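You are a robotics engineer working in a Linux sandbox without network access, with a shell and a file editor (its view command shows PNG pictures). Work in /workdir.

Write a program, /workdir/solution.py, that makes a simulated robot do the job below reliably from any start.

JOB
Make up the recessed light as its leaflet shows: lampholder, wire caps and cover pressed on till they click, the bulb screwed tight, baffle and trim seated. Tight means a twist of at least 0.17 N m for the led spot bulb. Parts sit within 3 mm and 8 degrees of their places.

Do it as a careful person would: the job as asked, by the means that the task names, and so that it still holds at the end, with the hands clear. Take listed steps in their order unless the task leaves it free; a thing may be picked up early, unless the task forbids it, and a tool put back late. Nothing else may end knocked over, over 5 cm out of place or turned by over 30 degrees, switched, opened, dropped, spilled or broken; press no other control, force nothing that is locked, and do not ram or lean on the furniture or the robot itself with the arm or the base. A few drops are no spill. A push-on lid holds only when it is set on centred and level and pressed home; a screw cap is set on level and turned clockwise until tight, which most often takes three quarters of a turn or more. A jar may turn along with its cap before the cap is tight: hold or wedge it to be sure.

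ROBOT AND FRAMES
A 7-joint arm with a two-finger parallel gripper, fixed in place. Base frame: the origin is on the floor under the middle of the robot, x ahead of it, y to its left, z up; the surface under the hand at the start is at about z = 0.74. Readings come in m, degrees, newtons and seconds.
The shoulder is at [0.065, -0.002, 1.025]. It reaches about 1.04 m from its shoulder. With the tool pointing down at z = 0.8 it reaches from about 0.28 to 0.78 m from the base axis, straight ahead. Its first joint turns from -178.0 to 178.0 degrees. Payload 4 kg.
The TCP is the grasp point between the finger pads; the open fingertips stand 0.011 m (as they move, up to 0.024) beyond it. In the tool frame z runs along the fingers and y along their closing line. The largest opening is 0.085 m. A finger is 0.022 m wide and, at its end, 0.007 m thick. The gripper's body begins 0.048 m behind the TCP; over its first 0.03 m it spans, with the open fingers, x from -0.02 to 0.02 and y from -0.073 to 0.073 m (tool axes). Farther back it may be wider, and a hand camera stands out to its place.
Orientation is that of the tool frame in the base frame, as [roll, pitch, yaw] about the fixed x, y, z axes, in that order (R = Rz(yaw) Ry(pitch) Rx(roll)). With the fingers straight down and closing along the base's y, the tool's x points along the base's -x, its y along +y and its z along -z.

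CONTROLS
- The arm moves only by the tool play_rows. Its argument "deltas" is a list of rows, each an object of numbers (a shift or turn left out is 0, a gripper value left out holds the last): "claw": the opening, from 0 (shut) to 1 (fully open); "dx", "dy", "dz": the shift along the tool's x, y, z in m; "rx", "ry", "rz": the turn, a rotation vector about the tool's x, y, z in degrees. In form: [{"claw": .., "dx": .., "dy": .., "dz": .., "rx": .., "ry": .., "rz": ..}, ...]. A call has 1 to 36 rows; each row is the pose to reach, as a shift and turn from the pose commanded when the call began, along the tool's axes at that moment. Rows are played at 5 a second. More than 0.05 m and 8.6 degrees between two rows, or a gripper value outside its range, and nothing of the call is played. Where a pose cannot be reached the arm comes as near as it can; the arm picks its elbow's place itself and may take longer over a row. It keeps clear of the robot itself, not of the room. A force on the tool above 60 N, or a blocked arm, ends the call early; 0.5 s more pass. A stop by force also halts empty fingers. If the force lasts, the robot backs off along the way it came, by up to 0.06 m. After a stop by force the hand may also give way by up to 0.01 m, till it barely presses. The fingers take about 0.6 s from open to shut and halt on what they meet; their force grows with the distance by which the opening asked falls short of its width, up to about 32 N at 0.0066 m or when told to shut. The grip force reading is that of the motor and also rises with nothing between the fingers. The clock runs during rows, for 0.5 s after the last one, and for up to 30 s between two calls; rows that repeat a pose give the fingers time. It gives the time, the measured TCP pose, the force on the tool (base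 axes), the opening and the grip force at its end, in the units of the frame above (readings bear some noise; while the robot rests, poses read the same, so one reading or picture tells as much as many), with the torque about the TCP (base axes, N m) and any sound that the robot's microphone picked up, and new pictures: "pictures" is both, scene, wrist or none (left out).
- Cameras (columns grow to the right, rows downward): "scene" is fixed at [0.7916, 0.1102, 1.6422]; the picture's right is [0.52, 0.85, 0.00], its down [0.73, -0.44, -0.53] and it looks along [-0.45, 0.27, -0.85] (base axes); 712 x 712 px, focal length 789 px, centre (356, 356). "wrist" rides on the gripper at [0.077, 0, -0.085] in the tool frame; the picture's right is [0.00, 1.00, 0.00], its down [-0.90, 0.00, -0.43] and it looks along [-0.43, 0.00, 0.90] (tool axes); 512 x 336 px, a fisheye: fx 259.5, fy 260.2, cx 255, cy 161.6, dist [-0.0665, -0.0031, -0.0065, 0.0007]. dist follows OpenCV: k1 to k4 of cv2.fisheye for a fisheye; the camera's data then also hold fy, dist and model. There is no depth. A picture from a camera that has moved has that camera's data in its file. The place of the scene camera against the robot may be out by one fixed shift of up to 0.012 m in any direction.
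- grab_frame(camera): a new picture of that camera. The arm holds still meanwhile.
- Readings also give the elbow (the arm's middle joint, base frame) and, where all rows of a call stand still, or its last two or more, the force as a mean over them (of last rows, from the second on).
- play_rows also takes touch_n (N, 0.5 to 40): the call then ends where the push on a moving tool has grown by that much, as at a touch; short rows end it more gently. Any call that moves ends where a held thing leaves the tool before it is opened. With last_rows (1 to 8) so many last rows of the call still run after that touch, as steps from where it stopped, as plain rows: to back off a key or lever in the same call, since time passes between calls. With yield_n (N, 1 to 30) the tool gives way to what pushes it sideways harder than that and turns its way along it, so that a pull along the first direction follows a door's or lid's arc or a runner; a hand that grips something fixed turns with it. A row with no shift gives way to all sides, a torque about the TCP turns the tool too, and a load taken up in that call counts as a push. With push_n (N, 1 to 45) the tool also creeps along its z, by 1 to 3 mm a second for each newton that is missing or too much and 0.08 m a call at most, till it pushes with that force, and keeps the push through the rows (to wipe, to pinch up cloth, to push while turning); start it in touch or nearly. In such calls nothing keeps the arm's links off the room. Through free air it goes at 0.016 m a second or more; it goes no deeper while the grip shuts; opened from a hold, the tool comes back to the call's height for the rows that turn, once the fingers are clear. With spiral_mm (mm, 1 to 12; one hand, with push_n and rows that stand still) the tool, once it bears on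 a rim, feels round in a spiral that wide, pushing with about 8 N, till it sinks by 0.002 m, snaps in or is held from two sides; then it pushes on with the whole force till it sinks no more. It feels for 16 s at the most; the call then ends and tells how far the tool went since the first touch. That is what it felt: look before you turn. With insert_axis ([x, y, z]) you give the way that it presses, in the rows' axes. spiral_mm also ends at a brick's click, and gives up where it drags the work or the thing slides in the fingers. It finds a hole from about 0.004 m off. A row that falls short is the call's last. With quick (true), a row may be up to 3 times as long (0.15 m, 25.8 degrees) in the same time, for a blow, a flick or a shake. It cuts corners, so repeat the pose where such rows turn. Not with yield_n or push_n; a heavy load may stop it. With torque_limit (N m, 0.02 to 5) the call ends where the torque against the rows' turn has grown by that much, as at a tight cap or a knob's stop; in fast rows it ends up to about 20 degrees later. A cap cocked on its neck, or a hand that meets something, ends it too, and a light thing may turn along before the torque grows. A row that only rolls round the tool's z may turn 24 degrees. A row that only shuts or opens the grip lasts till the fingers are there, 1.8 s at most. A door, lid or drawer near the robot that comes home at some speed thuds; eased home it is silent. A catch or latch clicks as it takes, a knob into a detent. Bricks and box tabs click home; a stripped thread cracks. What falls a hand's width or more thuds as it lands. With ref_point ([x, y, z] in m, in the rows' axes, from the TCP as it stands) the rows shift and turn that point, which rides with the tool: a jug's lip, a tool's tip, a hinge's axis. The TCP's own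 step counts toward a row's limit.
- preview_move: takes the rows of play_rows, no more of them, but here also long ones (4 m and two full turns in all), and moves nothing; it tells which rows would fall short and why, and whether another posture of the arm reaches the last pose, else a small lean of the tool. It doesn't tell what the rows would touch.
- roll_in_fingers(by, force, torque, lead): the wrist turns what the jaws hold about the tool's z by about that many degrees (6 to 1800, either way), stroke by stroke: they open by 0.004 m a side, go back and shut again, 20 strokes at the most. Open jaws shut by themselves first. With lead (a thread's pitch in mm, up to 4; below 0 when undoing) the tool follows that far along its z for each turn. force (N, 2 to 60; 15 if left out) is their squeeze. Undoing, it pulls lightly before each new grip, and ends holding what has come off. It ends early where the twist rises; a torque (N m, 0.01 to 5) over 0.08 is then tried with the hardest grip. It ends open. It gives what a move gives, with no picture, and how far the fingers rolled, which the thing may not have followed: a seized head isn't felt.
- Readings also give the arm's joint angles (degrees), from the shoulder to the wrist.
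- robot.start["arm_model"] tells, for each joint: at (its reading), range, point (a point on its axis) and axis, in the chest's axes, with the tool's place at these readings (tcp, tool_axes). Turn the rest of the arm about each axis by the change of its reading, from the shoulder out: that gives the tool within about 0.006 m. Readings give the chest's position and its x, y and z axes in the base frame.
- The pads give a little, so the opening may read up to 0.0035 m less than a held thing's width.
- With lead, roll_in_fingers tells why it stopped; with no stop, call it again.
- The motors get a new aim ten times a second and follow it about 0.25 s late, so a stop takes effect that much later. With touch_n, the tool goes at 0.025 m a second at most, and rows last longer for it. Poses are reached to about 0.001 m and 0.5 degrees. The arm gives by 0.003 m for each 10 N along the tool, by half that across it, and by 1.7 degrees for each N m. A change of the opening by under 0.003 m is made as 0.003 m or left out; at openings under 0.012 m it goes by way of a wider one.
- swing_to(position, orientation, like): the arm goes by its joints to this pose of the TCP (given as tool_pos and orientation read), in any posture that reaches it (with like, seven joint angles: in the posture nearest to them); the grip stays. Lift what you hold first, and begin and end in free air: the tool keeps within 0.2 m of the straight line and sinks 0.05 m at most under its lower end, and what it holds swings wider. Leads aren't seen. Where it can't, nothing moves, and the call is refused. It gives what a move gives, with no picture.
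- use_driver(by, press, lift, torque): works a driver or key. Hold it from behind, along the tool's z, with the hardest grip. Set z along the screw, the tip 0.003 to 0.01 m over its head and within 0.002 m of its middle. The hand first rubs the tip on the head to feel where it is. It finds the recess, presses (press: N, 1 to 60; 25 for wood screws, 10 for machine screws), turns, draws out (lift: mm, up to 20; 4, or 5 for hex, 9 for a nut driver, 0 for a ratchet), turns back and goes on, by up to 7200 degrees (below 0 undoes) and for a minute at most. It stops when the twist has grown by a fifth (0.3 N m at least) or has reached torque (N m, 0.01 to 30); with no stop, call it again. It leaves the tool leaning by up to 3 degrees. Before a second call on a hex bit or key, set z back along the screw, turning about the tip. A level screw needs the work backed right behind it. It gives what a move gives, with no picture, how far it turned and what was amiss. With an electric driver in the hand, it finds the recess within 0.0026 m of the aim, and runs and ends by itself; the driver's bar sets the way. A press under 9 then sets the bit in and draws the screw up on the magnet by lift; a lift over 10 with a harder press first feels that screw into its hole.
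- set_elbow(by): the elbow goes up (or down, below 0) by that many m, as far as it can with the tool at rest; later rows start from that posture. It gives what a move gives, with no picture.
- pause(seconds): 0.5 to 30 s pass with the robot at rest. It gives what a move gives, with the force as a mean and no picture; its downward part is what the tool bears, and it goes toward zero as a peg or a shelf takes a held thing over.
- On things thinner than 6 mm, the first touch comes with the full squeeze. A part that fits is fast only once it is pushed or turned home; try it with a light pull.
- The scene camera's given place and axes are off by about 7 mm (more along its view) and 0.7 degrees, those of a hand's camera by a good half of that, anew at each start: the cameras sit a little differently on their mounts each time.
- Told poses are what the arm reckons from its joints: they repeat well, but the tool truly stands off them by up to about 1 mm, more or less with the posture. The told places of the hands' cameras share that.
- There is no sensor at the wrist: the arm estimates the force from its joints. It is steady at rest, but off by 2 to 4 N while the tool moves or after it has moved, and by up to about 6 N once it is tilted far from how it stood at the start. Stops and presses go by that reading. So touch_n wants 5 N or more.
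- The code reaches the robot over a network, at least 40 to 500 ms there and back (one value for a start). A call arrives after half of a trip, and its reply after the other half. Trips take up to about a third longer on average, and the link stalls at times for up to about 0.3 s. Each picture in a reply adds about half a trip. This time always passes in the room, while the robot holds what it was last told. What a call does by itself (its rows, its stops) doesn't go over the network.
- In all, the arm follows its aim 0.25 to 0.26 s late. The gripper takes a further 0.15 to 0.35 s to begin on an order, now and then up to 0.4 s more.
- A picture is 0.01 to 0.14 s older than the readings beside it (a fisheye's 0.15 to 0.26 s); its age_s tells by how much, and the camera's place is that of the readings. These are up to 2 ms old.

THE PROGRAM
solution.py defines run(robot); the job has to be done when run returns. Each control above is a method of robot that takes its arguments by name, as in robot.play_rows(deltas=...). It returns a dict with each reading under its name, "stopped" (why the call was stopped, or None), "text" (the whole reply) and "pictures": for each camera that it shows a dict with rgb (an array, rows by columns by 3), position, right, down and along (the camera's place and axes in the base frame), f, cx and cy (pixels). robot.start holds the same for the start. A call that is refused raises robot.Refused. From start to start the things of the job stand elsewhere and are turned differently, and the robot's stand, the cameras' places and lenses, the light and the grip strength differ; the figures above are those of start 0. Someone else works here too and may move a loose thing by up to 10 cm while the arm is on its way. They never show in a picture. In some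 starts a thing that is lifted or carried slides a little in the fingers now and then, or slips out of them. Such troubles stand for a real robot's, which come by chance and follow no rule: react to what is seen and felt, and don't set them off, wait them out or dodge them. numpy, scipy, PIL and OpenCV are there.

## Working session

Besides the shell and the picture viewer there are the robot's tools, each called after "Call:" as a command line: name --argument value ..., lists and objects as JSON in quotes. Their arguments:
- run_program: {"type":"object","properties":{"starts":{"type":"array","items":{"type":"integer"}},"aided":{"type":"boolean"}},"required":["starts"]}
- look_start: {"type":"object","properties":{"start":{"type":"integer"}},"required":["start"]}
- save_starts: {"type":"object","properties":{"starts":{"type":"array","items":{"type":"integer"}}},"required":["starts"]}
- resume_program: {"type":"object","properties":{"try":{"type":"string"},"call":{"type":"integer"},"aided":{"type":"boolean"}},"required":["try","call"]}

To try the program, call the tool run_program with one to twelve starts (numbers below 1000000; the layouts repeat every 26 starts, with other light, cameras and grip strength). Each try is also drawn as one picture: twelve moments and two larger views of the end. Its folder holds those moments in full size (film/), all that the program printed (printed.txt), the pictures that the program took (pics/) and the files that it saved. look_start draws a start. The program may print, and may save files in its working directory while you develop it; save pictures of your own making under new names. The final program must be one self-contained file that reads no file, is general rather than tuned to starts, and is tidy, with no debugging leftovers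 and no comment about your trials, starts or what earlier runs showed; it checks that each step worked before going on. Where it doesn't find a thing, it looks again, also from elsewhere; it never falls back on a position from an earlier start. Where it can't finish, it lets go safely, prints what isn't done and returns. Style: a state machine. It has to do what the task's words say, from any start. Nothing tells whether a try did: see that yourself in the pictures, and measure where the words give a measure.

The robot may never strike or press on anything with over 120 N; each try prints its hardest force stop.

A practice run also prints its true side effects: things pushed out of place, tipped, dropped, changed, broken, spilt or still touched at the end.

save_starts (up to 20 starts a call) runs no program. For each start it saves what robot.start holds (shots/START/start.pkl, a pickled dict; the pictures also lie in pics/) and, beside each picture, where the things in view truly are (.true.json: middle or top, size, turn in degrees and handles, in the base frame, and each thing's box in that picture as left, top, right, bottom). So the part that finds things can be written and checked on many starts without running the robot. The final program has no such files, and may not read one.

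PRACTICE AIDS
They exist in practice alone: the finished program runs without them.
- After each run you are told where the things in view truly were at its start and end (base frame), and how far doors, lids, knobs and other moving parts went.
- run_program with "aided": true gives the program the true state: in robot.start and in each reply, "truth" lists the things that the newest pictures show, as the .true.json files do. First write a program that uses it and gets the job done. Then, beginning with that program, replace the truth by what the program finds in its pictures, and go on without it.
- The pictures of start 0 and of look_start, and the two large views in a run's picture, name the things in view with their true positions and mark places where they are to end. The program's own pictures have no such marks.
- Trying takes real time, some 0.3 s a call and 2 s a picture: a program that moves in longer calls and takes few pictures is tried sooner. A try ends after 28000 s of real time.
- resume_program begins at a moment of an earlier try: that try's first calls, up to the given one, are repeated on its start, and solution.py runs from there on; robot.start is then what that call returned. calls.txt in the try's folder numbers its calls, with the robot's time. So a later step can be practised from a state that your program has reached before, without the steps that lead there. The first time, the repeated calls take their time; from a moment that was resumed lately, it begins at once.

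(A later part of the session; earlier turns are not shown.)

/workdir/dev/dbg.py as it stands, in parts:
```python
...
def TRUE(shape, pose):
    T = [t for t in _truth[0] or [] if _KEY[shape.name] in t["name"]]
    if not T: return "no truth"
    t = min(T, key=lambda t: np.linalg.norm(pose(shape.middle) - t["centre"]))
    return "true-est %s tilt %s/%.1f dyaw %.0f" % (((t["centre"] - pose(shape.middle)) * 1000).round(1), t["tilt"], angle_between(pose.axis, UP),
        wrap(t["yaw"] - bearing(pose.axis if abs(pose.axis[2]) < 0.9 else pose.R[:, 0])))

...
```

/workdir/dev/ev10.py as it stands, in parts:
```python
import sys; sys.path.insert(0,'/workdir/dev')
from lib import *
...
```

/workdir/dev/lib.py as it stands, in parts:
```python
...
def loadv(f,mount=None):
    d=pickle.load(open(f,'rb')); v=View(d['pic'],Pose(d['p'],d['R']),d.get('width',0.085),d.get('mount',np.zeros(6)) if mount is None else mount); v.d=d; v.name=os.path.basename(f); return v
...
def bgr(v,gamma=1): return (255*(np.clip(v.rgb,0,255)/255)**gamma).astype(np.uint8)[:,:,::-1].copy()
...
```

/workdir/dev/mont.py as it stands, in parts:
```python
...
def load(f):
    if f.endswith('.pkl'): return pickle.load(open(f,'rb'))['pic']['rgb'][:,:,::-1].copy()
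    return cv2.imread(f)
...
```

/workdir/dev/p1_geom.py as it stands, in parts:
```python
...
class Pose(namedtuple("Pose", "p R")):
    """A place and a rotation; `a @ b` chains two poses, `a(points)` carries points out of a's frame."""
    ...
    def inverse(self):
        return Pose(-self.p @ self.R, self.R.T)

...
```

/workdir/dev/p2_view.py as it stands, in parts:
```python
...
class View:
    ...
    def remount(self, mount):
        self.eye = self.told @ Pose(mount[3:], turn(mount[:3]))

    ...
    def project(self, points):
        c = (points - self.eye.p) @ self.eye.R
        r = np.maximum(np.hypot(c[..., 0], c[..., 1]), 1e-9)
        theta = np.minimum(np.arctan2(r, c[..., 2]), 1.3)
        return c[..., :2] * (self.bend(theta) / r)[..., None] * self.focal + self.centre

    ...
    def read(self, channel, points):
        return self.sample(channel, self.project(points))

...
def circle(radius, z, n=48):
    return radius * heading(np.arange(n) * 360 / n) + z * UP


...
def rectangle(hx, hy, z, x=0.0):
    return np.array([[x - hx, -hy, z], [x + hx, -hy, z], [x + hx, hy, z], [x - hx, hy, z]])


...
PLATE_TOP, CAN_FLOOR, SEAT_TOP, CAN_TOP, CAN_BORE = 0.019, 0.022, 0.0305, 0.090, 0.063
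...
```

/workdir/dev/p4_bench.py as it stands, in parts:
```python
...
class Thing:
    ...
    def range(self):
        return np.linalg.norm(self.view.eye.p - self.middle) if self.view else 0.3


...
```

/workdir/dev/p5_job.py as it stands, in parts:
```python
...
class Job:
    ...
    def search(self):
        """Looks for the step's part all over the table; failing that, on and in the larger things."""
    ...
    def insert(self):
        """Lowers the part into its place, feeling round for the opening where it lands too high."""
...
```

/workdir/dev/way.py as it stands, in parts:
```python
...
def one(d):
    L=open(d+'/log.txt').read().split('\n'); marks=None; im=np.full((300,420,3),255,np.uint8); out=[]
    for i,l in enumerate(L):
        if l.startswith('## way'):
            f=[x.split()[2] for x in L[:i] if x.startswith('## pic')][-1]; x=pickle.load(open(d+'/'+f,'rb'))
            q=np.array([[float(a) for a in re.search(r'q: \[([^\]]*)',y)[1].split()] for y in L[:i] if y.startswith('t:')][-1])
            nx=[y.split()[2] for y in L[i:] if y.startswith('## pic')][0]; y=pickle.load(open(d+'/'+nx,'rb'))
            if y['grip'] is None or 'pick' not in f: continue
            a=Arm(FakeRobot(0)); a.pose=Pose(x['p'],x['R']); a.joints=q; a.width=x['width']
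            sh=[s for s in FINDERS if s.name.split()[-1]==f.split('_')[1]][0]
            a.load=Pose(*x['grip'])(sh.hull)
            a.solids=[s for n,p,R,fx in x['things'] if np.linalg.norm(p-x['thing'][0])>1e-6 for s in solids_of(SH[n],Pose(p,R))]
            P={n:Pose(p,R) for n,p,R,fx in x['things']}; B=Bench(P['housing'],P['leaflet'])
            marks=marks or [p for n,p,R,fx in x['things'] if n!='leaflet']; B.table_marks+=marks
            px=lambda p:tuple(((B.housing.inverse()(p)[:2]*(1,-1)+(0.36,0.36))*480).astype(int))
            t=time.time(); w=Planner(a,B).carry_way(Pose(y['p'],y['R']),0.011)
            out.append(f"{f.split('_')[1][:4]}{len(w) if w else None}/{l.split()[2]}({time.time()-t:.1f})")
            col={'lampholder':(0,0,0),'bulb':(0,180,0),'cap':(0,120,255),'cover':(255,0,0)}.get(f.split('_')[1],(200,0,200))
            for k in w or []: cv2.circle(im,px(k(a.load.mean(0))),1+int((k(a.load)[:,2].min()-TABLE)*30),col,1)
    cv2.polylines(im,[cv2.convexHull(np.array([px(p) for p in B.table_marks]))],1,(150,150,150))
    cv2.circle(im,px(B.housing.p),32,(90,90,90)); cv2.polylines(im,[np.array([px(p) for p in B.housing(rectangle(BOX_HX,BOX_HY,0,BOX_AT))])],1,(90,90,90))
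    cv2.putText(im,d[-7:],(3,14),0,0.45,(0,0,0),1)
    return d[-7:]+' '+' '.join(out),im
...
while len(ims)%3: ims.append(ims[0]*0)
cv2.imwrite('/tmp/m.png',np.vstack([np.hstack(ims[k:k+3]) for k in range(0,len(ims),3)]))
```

```bash
cd /workdir; cat > dev/ev12.py <<'EOF'
# bulb in hand: truth against nominal and seen
import sys; sys.path.insert(0,'/workdir/dev')
from lib import *
import re
for d in sorted(glob.glob('/workdir/runs/0[34][3-9]_*')):
    if not os.path.exists(d+'/log.txt'): continue
    L=open(d+'/log.txt').read().split('\n'); st=''; out=[]
    for i,l in enumerate(L):
        if l.startswith('===='): st=l[5:]
        if st in('bulb carry',) and l.startswith('## grip q') and 'true-est' in l:
            q=float(l.split()[3]); m=re.search(r'moved \[([^]]*)\] (\S+) true-est \[([^]]*)\] tilt (\S+)/(\S+)',l)
            mv=[float(x) for x in m.group(1).split()]; te=[float(x) for x in m.group(3).split()]
            out.append('q%.2f mv %.1f %.1f a%.1f | T %.1f %.1f t%s/%s'%(q,mv[0],mv[2],float(m.group(2)),np.hypot(*te[:2]),te[2],m.group(4),m.group(5)))
        if st=='bulb insert' and l.startswith(('## landed','## spiralled')): out.append(l[3:6]+' %.1f'%float(l.split()[2]))
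    if any(o.startswith('lan') for o in out) and any(o.startswith('q') for o in out): print(d[-12:].replace('_start','/'),' ; '.join(out)[:230])
EOF
python3 dev/ev12.py
```

```text
/033/17 q0.79 mv 0.2 0.3 a0.2 | T 0.9 -1.9 t1/0.2 ; lan 2.2
/033/18 q0.66 mv 1.2 1.0 a1.3 | T 0.2 -1.4 t1/0.2 ; q0.69 mv 0.6 0.1 a0.7 | T 1.1 -0.8 t1/0.3 ; lan 1.3
/033/19 q0.68 mv -0.1 -0.1 a0.1 | T 0.9 -1.7 t1/0.4 ; lan 1.9
/033/20 q0.56 mv -0.4 0.1 a0.5 | T 2.0 -0.1 t1/0.1 ; lan 0.7
/033/21 q0.82 mv 3.3 -0.9 a3.7 | T 1.9 0.2 t1/0.2 ; q0.86 mv 0.2 -0.2 a0.2 | T 2.7 -1.3 t4/0.2 ; lan 5.5 ; spi 1.1
/033/24 q0.57 mv 0.6 -2.9 a3.8 | T 1.1 -1.1 t74/73.7 ; q0.54 mv 0.2 -1.5 a1.4 | T 0.5 -2.3 t71/74.5 ; q0.76 mv -0.7 0.2 a0.8 | T 1.4 -1.6 t1/0.2 ; lan 2.0
/033/27 q0.69 mv -0.5 0.1 a0.5 | T 0.8 0.2 t1/0.3 ; lan 1.0
/033/30 q0.65 mv -1.5 -1.0 a1.7 | T 0.2 -1.1 t0/0.3 ; q0.71 mv -2.5 0.9 a2.8 | T 1.3 -1.8 t1/0.4 ; q0.59 mv 1.9 -0.6 a2.1 | T 2.1 -0.8 t4/0.2 ; q0.60 mv -0.7 0.4 a0.8 | T 1.2 -1.3 t2/0.2 ; lan 5.8 ; spi 0.5
/033/33 q0.38 mv -2.5 -0.7 a2.7 | T 1.8 -1.5 t1/0.2 ; lan 1.6
/033/34 q0.78 mv -0.9 0.4 a1.0 | T 1.1 -1.3 t0/0.0 ; lan 1.5
/033/39 q0.56 mv -1.9 -0.8 a2.1 | T 0.9 -1.1 t2/0.2 ; q0.81 mv 2.8 1.1 a3.1 | T 1.1 -1.8 t3/0.2 ; q0.81 mv -0.0 -0.2 a0.0 | T 1.6 -0.5 t2/0.1 ; lan 1.1
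/033/40 q0.59 mv -2.1 0.0 a2.2 | T 0.6 -0.4 t0/0.2 ; q0.66 mv -1.0 0.2 a1.1 | T 0.8 -1.5 t3/0.3 ; lan 1.2
/035/10 q0.53 mv -4.9 0.6 a5.3 | T 0.4 -1.4 t1/0.4 ; q0.53 mv 0.7 -0.6 a0.7 | T 1.7 -0.4 t6/0.0 ; lan 4.6 ; spi 0.7
s/035/2 q0.89 mv 0.1 0.2 a0.1 | T 0.2 -2.1 t1/0.2 ; lan 2.2
/035/21 q0.85 mv -2.1 -0.2 a2.4 | T 1.0 0.4 t1/0.2 ; q0.84 mv 0.0 -0.2 a0.0 | T 0.3 0.5 t3/0.3 ; lan 4.5 ; spi 0.4
/035/25 q0.88 mv -0.2 -1.2 a5.5 | T 1.4 -1.1 t78/74.2 ; q0.88 mv -0.0 -0.2 a0.1 | T 0.2 1.0 t72/74.3 ; q0.78 mv 0.5 0.5 a0.5 | T 1.2 -1.6 t1/0.5 ; lan 6.4 ; spi 1.9
s/035/8 q0.65 mv -1.0 5.5 a7.2 | T 1.5 -3.2 t75/74.0 ; q0.65 mv 0.1 -2.9 a2.7 | T 1.5 -1.8 t82/73.8 ; q0.59 mv 0.0 0.3 a0.7 | T 1.5 -3.1 t79/74.0 ; q0.82 mv -1.0 0.3 a1.1 | T 0.9 -1.5 t1/0.1 ; lan 2.1
/036/15 q0.78 mv 0.5 0.4 a0.5 | T 0.8 -1.4 t1/0.0 ; lan 2.0
s/036/8 q0.63 mv 0.9 -1.7 a4.9 | T 1.6 -1.7 t75/74.1 ; q0.66 mv 1.0 -3.7 a4.5 | T 1.7 -0.7 t70/74.2 ; q0.72 mv 0.2 -0.1 a0.6 | T 1.1 -2.5 t65/73.9 ; q0.86 mv -0.2 -0.6 a0.2 | T 1.3 -1.0 t1/0.2 ; lan 1.6
037/101 q0.59 mv -2.5 -0.8 a2.7 | T 0.3 -0.8 t1/0.2 ; q0.78 mv 2.0 0.9 a2.2 | T 1.3 -1.5 t2/0.1 ; q0.78 mv 0.8 0.6 a0.9 | T 0.6 -1.6 t1/0.3 ; lan 1.6
037/102 q0.66 mv 0.2 -0.7 a1.1 | T 0.9 -1.6 t74/74.1 ; q0.68 mv -1.9 3.3 a2.1 | T 2.6 -2.7 t3/0.1 ; q0.62 mv 0.0 0.0 a0.0 | T 3.5 1.3 t1/0.2 ; lan 5.0 ; spi -1.3
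037/103 q0.71 mv -0.1 0.7 a0.1 | T 1.3 -1.6 t1/0.3 ; lan 1.7
037/104 q0.47 mv 1.4 -2.2 a1.5 | T 2.5 -0.4 t0/0.1 ; q0.53 mv -3.8 1.5 a4.4 | T 2.3 -2.8 t1/0.1 ; q0.60 mv 1.9 -0.6 a2.1 | T 3.0 -0.5 t3/0.2 ; q0.56 mv -0.5 -0.3 a0.6 | T 2.1 -0.6 t1/0.2 ; lan 5.9 ; spi 1.8
037/105 q0.75 mv 0.3 0.3 a0.3 | T 1.4 -1.4 t1/0.4 ; lan 1.8
037/106 q0.82 mv -0.5 0.0 a0.5 | T 1.0 -1.1 t1/0.1 ; lan 1.5
037/107 q0.66 mv 2.9 1.0 a3.2 | T 1.3 -3.7 t1/0.2 ; q0.65 mv 0.6 -0.2 a0.7 | T 2.6 -2.4 t4/0.2 ; lan 11.0 ; spi 1.6
037/108 q0.66 mv 1.5 0.4 a1.6 | T 2.7 -0.8 t0/0.2 ; q0.75 mv 0.3 0.2 a0.4 | T 2.0 -0.4 t1/0.2 ; lan 1.2
037/109 q0.63 mv 1.2 -0.1 a1.3 | T 1.1 -0.2 t1/0.5 ; lan 1.0
037/110 q0.88 mv 0.3 0.1 a0.4 | T 1.1 -1.7 t1/0.2 ; lan 1.7
037/111 q0.85 mv -0.9 0.2 a1.0 | T 1.0 -2.0 t1/0.3 ; lan 2.1
044/157 q0.74 mv -1.9 -0.5 a2.1 | T 0.6 1.0 t2/0.3 ; q0.75 mv 0.4 -0.1 a0.4 | T 2.3 0.6 t4/0.2 ; lan 5.7 ; spi 0.1
044/158 q0.13 mv 0.1 -4.4 a1.2 | T 7.2 0.7 t76/74.2 ; q0.81 mv 0.0 0.4 a0.0 | T 1.1 -0.7 t0/0.3 ; lan 0.7
044/160 q0.54 mv -0.6 -0.0 a0.6 | T 1.6 -0.6 t0/0.3 ; lan 0.9
044/161 q0.63 mv 3.8 1.1 a4.1 | T 0.7 -1.8 t2/0.3 ; q0.63 mv 1.1 0.3 a1.2 | T 1.8 -0.9 t2/0.2 ; lan 5.8 ; spi 0.8
044/163 q0.97 mv 0.9 0.2 a1.0 | T 0.3 0.2 t1/0.3 ; lan 0.5
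044/164 q0.32 mv 0.7 -4.8 a0.8 | T 15.6 -6.6 t18/0.4 ; q0.63 mv -1.7 -0.8 a1.8 | T 2.8 -1.2 t5/0.3 ; q0.57 mv -2.4 0.3 a2.7 | T 1.7 -1.4 t6/0.3 ; q0.59 mv 0.8 0.3 a0.9 | T 1.5 -1.4 t10/0.5 ; q0.59 mv -1.0 6.0 a1.9 | T 0.4 -4.5 t70/73.9 ; 
045/162 q0.81 mv 0.2 -0.5 a0.2 | T 0.2 -2.3 t2/0.5 ; lan 7.0 ; spi 2.4
045/167 q0.58 mv -0.5 0.5 a0.6 | T 1.0 -1.7 t1/0.2 ; lan 1.8
045/168 q0.72 mv -0.1 2.4 a0.6 | T 2.2 -0.7 t75/74.0 ; q0.76 mv -0.6 -1.3 a2.1 | T 2.3 1.9 t75/73.8 ; q0.81 mv -2.9 1.2 a3.2 | T 0.1 -2.1 t1/0.3 ; q0.76 mv 0.3 0.1 a0.3 | T 1.4 -1.2 t4/0.1 ; lan 1.2
045/169 q0.76 mv -2.2 -0.2 a2.4 | T 1.0 0.1 t0/0.2 ; q0.88 mv -0.5 0.1 a0.5 | T 2.0 -0.2 t2/0.3 ; lan 0.8
045/170 q0.82 mv 0.7 0.0 a0.8 | T 0.6 -0.7 t1/0.1 ; lan 1.8
045/171 q0.86 mv 0.3 0.2 a0.4 | T 1.2 -1.1 t1/0.1 ; lan 1.4
045/172 q0.82 mv 1.9 1.2 a2.1 | T 1.3 -1.8 t1/0.4 ; q0.74 mv 0.0 -0.4 a0.0 | T 1.8 0.3 t1/0.2 ; lan 5.6
045/173 q0.82 mv 2.5 1.3 a2.6 | T 0.7 -2.6 t1/0.2 ; q0.63 mv -3.3 -1.4 a3.5 | T 1.3 -1.9 t2/0.0 ; q0.71 mv -0.4 -0.6 a0.5 | T 0.3 -2.7 t1/0.3 ; lan 6.9
045/174 q0.56 mv 0.5 0.9 a0.6 | T 0.6 -2.1 t1/0.1 ; lan 2.2
045/175 q0.48 mv 0.1 0.1 a0.1 | T 1.2 -2.5 t1/0.2 ; lan 2.9
045/176 q0.95 mv 1.0 1.3 a1.2 | T 0.1 -2.6 t1/0.2 ; q0.90 mv 0.1 -0.3 a0.1 | T 0.8 -1.5 t1/0.1 ; lan 1.4
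045/179 q0.79 mv 0.2 -0.1 a0.2 | T 1.7 0.1 t0/0.2 ; lan 0.8
```

```bash
cd /workdir; cat > dev/y2.py <<'EOF'
import sys; sys.path.insert(0,'/workdir/dev')
from lib import *
ims=[]
for f,c in [(x.split('@')[0],eval(x.split('@')[1])) for x in sys.argv[1:]]:
    r,n=f.split(':'); v=loadv(glob.glob(f'/workdir/runs/{r}/v{int(n):03d}*')[0]); H=Pose(*v.d['H']); sc=3
    im=cv2.resize(bgr(v,0.7),None,fx=sc,fy=sc,interpolation=cv2.INTER_CUBIC)
    for z,col in ((PLATE_TOP,(0,255,0)),(0,(255,0,0))):
        R=rectangle(0.125,0.079,z,0.035)
        for a,b in zip(R,np.roll(R,1,0)):
            for p in v.project(H(a+np.linspace(0,1,60)[:,None]*(b-a))):
                cv2.circle(im,tuple(((p+.5)*sc).astype(int)),1,col,-1)
    cc=v.project(H(c))*sc
    im=cv2.getRectSubPix(im,(500,420),(float(cc[0]),float(cc[1]))); cv2.putText(im,f+' '+v.name[5:-4]+str(H.inverse()(v.eye.p).round(2)),(3,14),0,0.45,(255,255,0),1); ims.append(im)
while len(ims)%3: ims.append(ims[0]*0)
cv2.imwrite('/tmp/m.png',np.vstack([np.hstack(ims[k:k+3]) for k in range(0,len(ims),3)]))
EOF
ls runs/048_start184/*cover* | xargs -n1 basename | tr '\n' ' '; N=$(ls runs/048_start184/*cover_locate* | head -1 | sed 's/.*\/v0*//; s/_.*//'); python3 dev/y2.py "048_start184:$N@(0.16,-0.03,0.01)" "048_start184:$((N+1))@(0.16,-0.03,0.01)" "048_start184:$((N+2))@(0.16,-0.03,0.01)" "048_start189:82@(0.16,0,0.01)" "048_start189:88@(0.16,0,0.01)" "048_start189:85@(0.16,0,0.01)"; sed -n 515,535p runs/048_start184/log.txt | cut -c1-200
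```

```text
v071_cover_locate.pkl v072_cover_measure.pkl v073_cover_pick.pkl v074_cover_pick.pkl v075_cover_carry.pkl v076_cover_carry.pkl t: 761.7 | p: [0.3997 0.3473 0.8461] | o: [179.9 -12.0 20.4] | force: [-0.5 -0.6 -1.2] | torque: [0.01 0.26 -0.04] | width: 0.0851 | q: [64.2 32.4 21.5 107.5 -11.3 31.7 -17.3]
## pic v071_cover_locate.pkl
==== cover measure
## located [0.455  0.3676 0.74  ] 0.9792 no truth
t: 766.1 | p: [0.4542 0.3743 0.8625] | o: [-179.7 15.1 -80.0] | force: [0.8 -1.8 -3.1] | torque: [0.24 0.46 -0.03] | width: 0.0851 | q: [57.9 41.2 36.4 92.1 -46.2 56.6 -82.3]
## pic v072_cover_measure.pkl
## measured 0.8594 0.8594 sense [0.711, 0.711] no truth
==== cover plan
## move True 28.9002 19.3516 tool [0.4454 0.3354 0.7634] [ 0.0493  0.1665 -0.9848] w 0.0600 0.0080 0.0050 to [0.423  0.4539 0.7935] [0. 0. 1.]
==== cover pick
t: 771.9 | p: [0.4444 0.3358 0.8085] | o: [179.9 -9.8 73.4] | force: [-1.8 -0.3 -1.8] | torque: [0.08 0.13 0.01] | width: 0.0851 | q: [37.8 38.7 0.4 101.0 -11.0 32.7 44.8]
## pic v073_cover_pick.pkl
## pre q 0.9688 [ 0.5653 -0.2799  0.    ] no truth
t: 773.6 | p: [0.4445 0.3358 0.8086] | o: [179.9 -9.8 73.3] | force: [-1.7 -0.3 -1.9] | torque: [0.08 0.15 0.02] | width: 0.0764 | q: [37.8 38.7 0.4 101.0 -11.0 32.8 44.7]
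t: 776.5 | p: [0.4457 0.335 0.7634] | o: [-179.7 -9.9 73.7] | force: [-0.4 -1.2 -1.8] | torque: [0.25 0.31 0.18] | width: 0.0764 | q: [36.2 43.9 -1.5 102.0 -11.4 26.8 46.4]
t: 778.5 | p: [0.4457 0.3349 0.7635] | o: [-179.7 -9.9 73.7] | force: [-0.2 -1.6 -2.0] | torque: [0.38 0.25 0.1] | width: 0.06 | q: [36.1 43.9 -1.5 102.0 -11.4 26.9 46.4]
## pic v074_cover_pick.pkl
## grip q 0.8095 moved [ 0.      0.1265 -0.8872] 0.0000 no truth
==== cover carry
## way 10 0.0755
t: 783.0 | p: [0.4297 0.3953 0.8505] | o: [173.5 -9.5 45.1] | force: [-0.2 -0.9 -3.7] | torque: [-0.06 -0.03 0.08] | width: 0.0621 | q: [64.0 38.2 20.6 94.1 -8.4 40.6 1.9] | stops so far: 1 | stopped 
```

View /tmp/m.png

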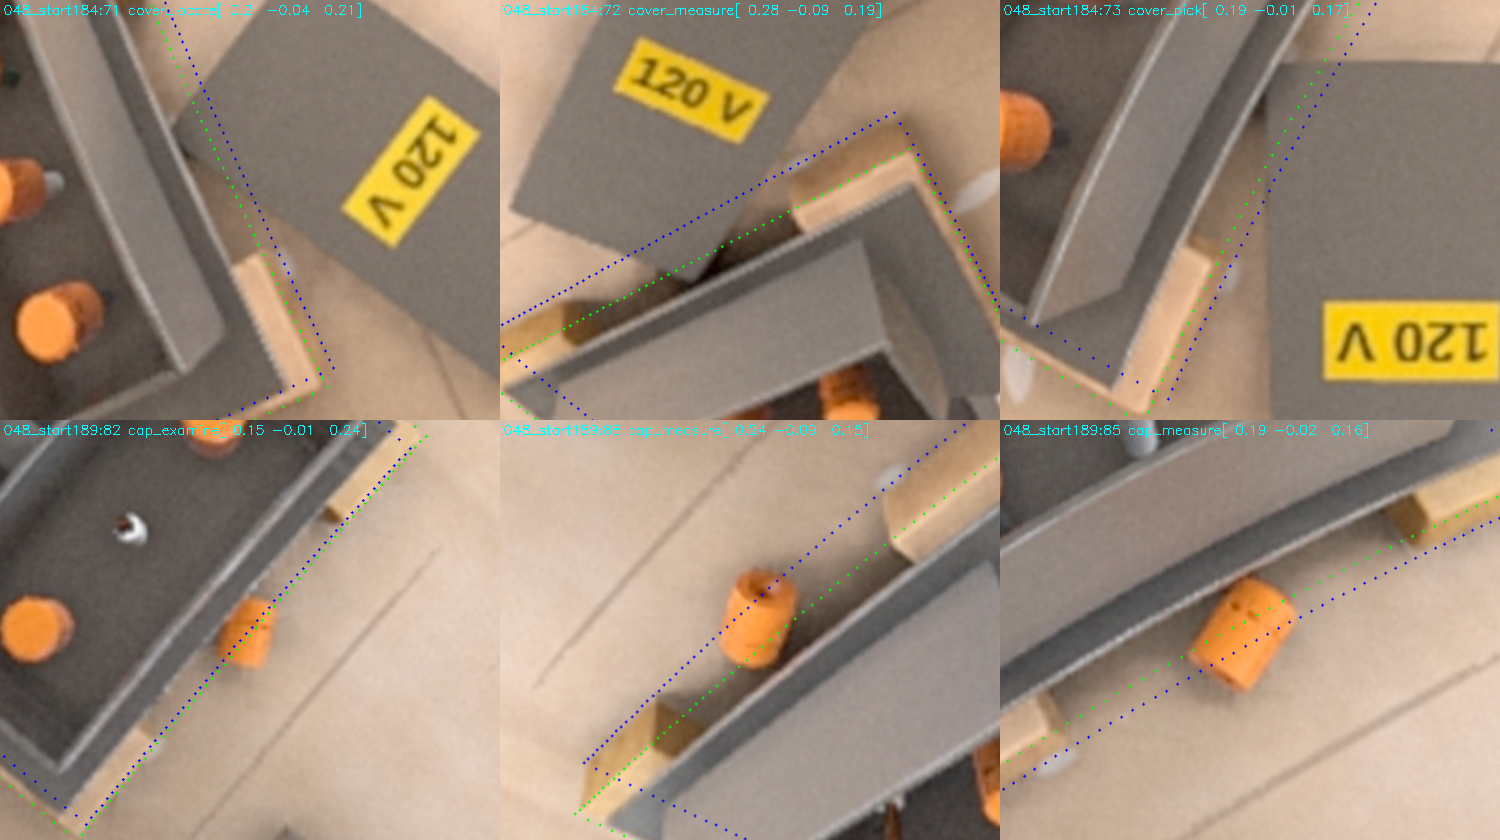

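```bash
cd /workdir; cat > dev/y3.py <<'EOF'
import sys; sys.path.insert(0,'/workdir/dev')
from lib import *
ims=[]
for r,n,z,(x0,y0) in [('048_start189',82,0.019,(0.1,-0.09)),('048_start184',71,0.019,(0.1,-0.09)),('048_start189',85,0.019,(0.1,-0.01)),('048_start184',7,0.019,(-0.11,-0.09)),('048_start184',6,0.019,(-0.11,-0.01)),('048_start189',4,0.019,(-0.11,-0.09))]:
    v=loadv(glob.glob(f'/workdir/runs/{r}/v{int(n):03d}*')[0]); d=pickle.load(open(sorted(glob.glob(f'/workdir/runs/{r}/v02*'))[0],'rb')); H=Pose(*d['H']); v.remount(d['mount'])
    s=0.00025; x,y=np.meshgrid(x0+np.arange(400)*s,y0+np.arange(400)*s)
    P=v.project(H(np.stack([x,y,0*x+z],-1))).astype(np.float32)
    im=cv2.remap(bgr(v,0.7),P,None,cv2.INTER_CUBIC)
    for k in range(0,400,40):
        for j in range(0,400,40): cv2.circle(im,(k,j),1,(0,255,0),-1)
        cv2.putText(im,'%d'%round((x0+k*s)*1000),(k,395),0,0.35,(255,0,0),1); cv2.putText(im,'%d'%round((y0+k*s)*1000),(0,k+4),0,0.35,(255,0,0),1)
    cv2.putText(im,str(H.inverse()(v.eye.p).round(2)),(40,14),0,0.45,(255,255,0),1); ims.append(im)
cv2.imwrite('/tmp/m.png',np.vstack([np.hstack(ims[k:k+3]) for k in range(0,len(ims),3)]))
EOF
python3 dev/y3.py
```

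```text
(no output)
```

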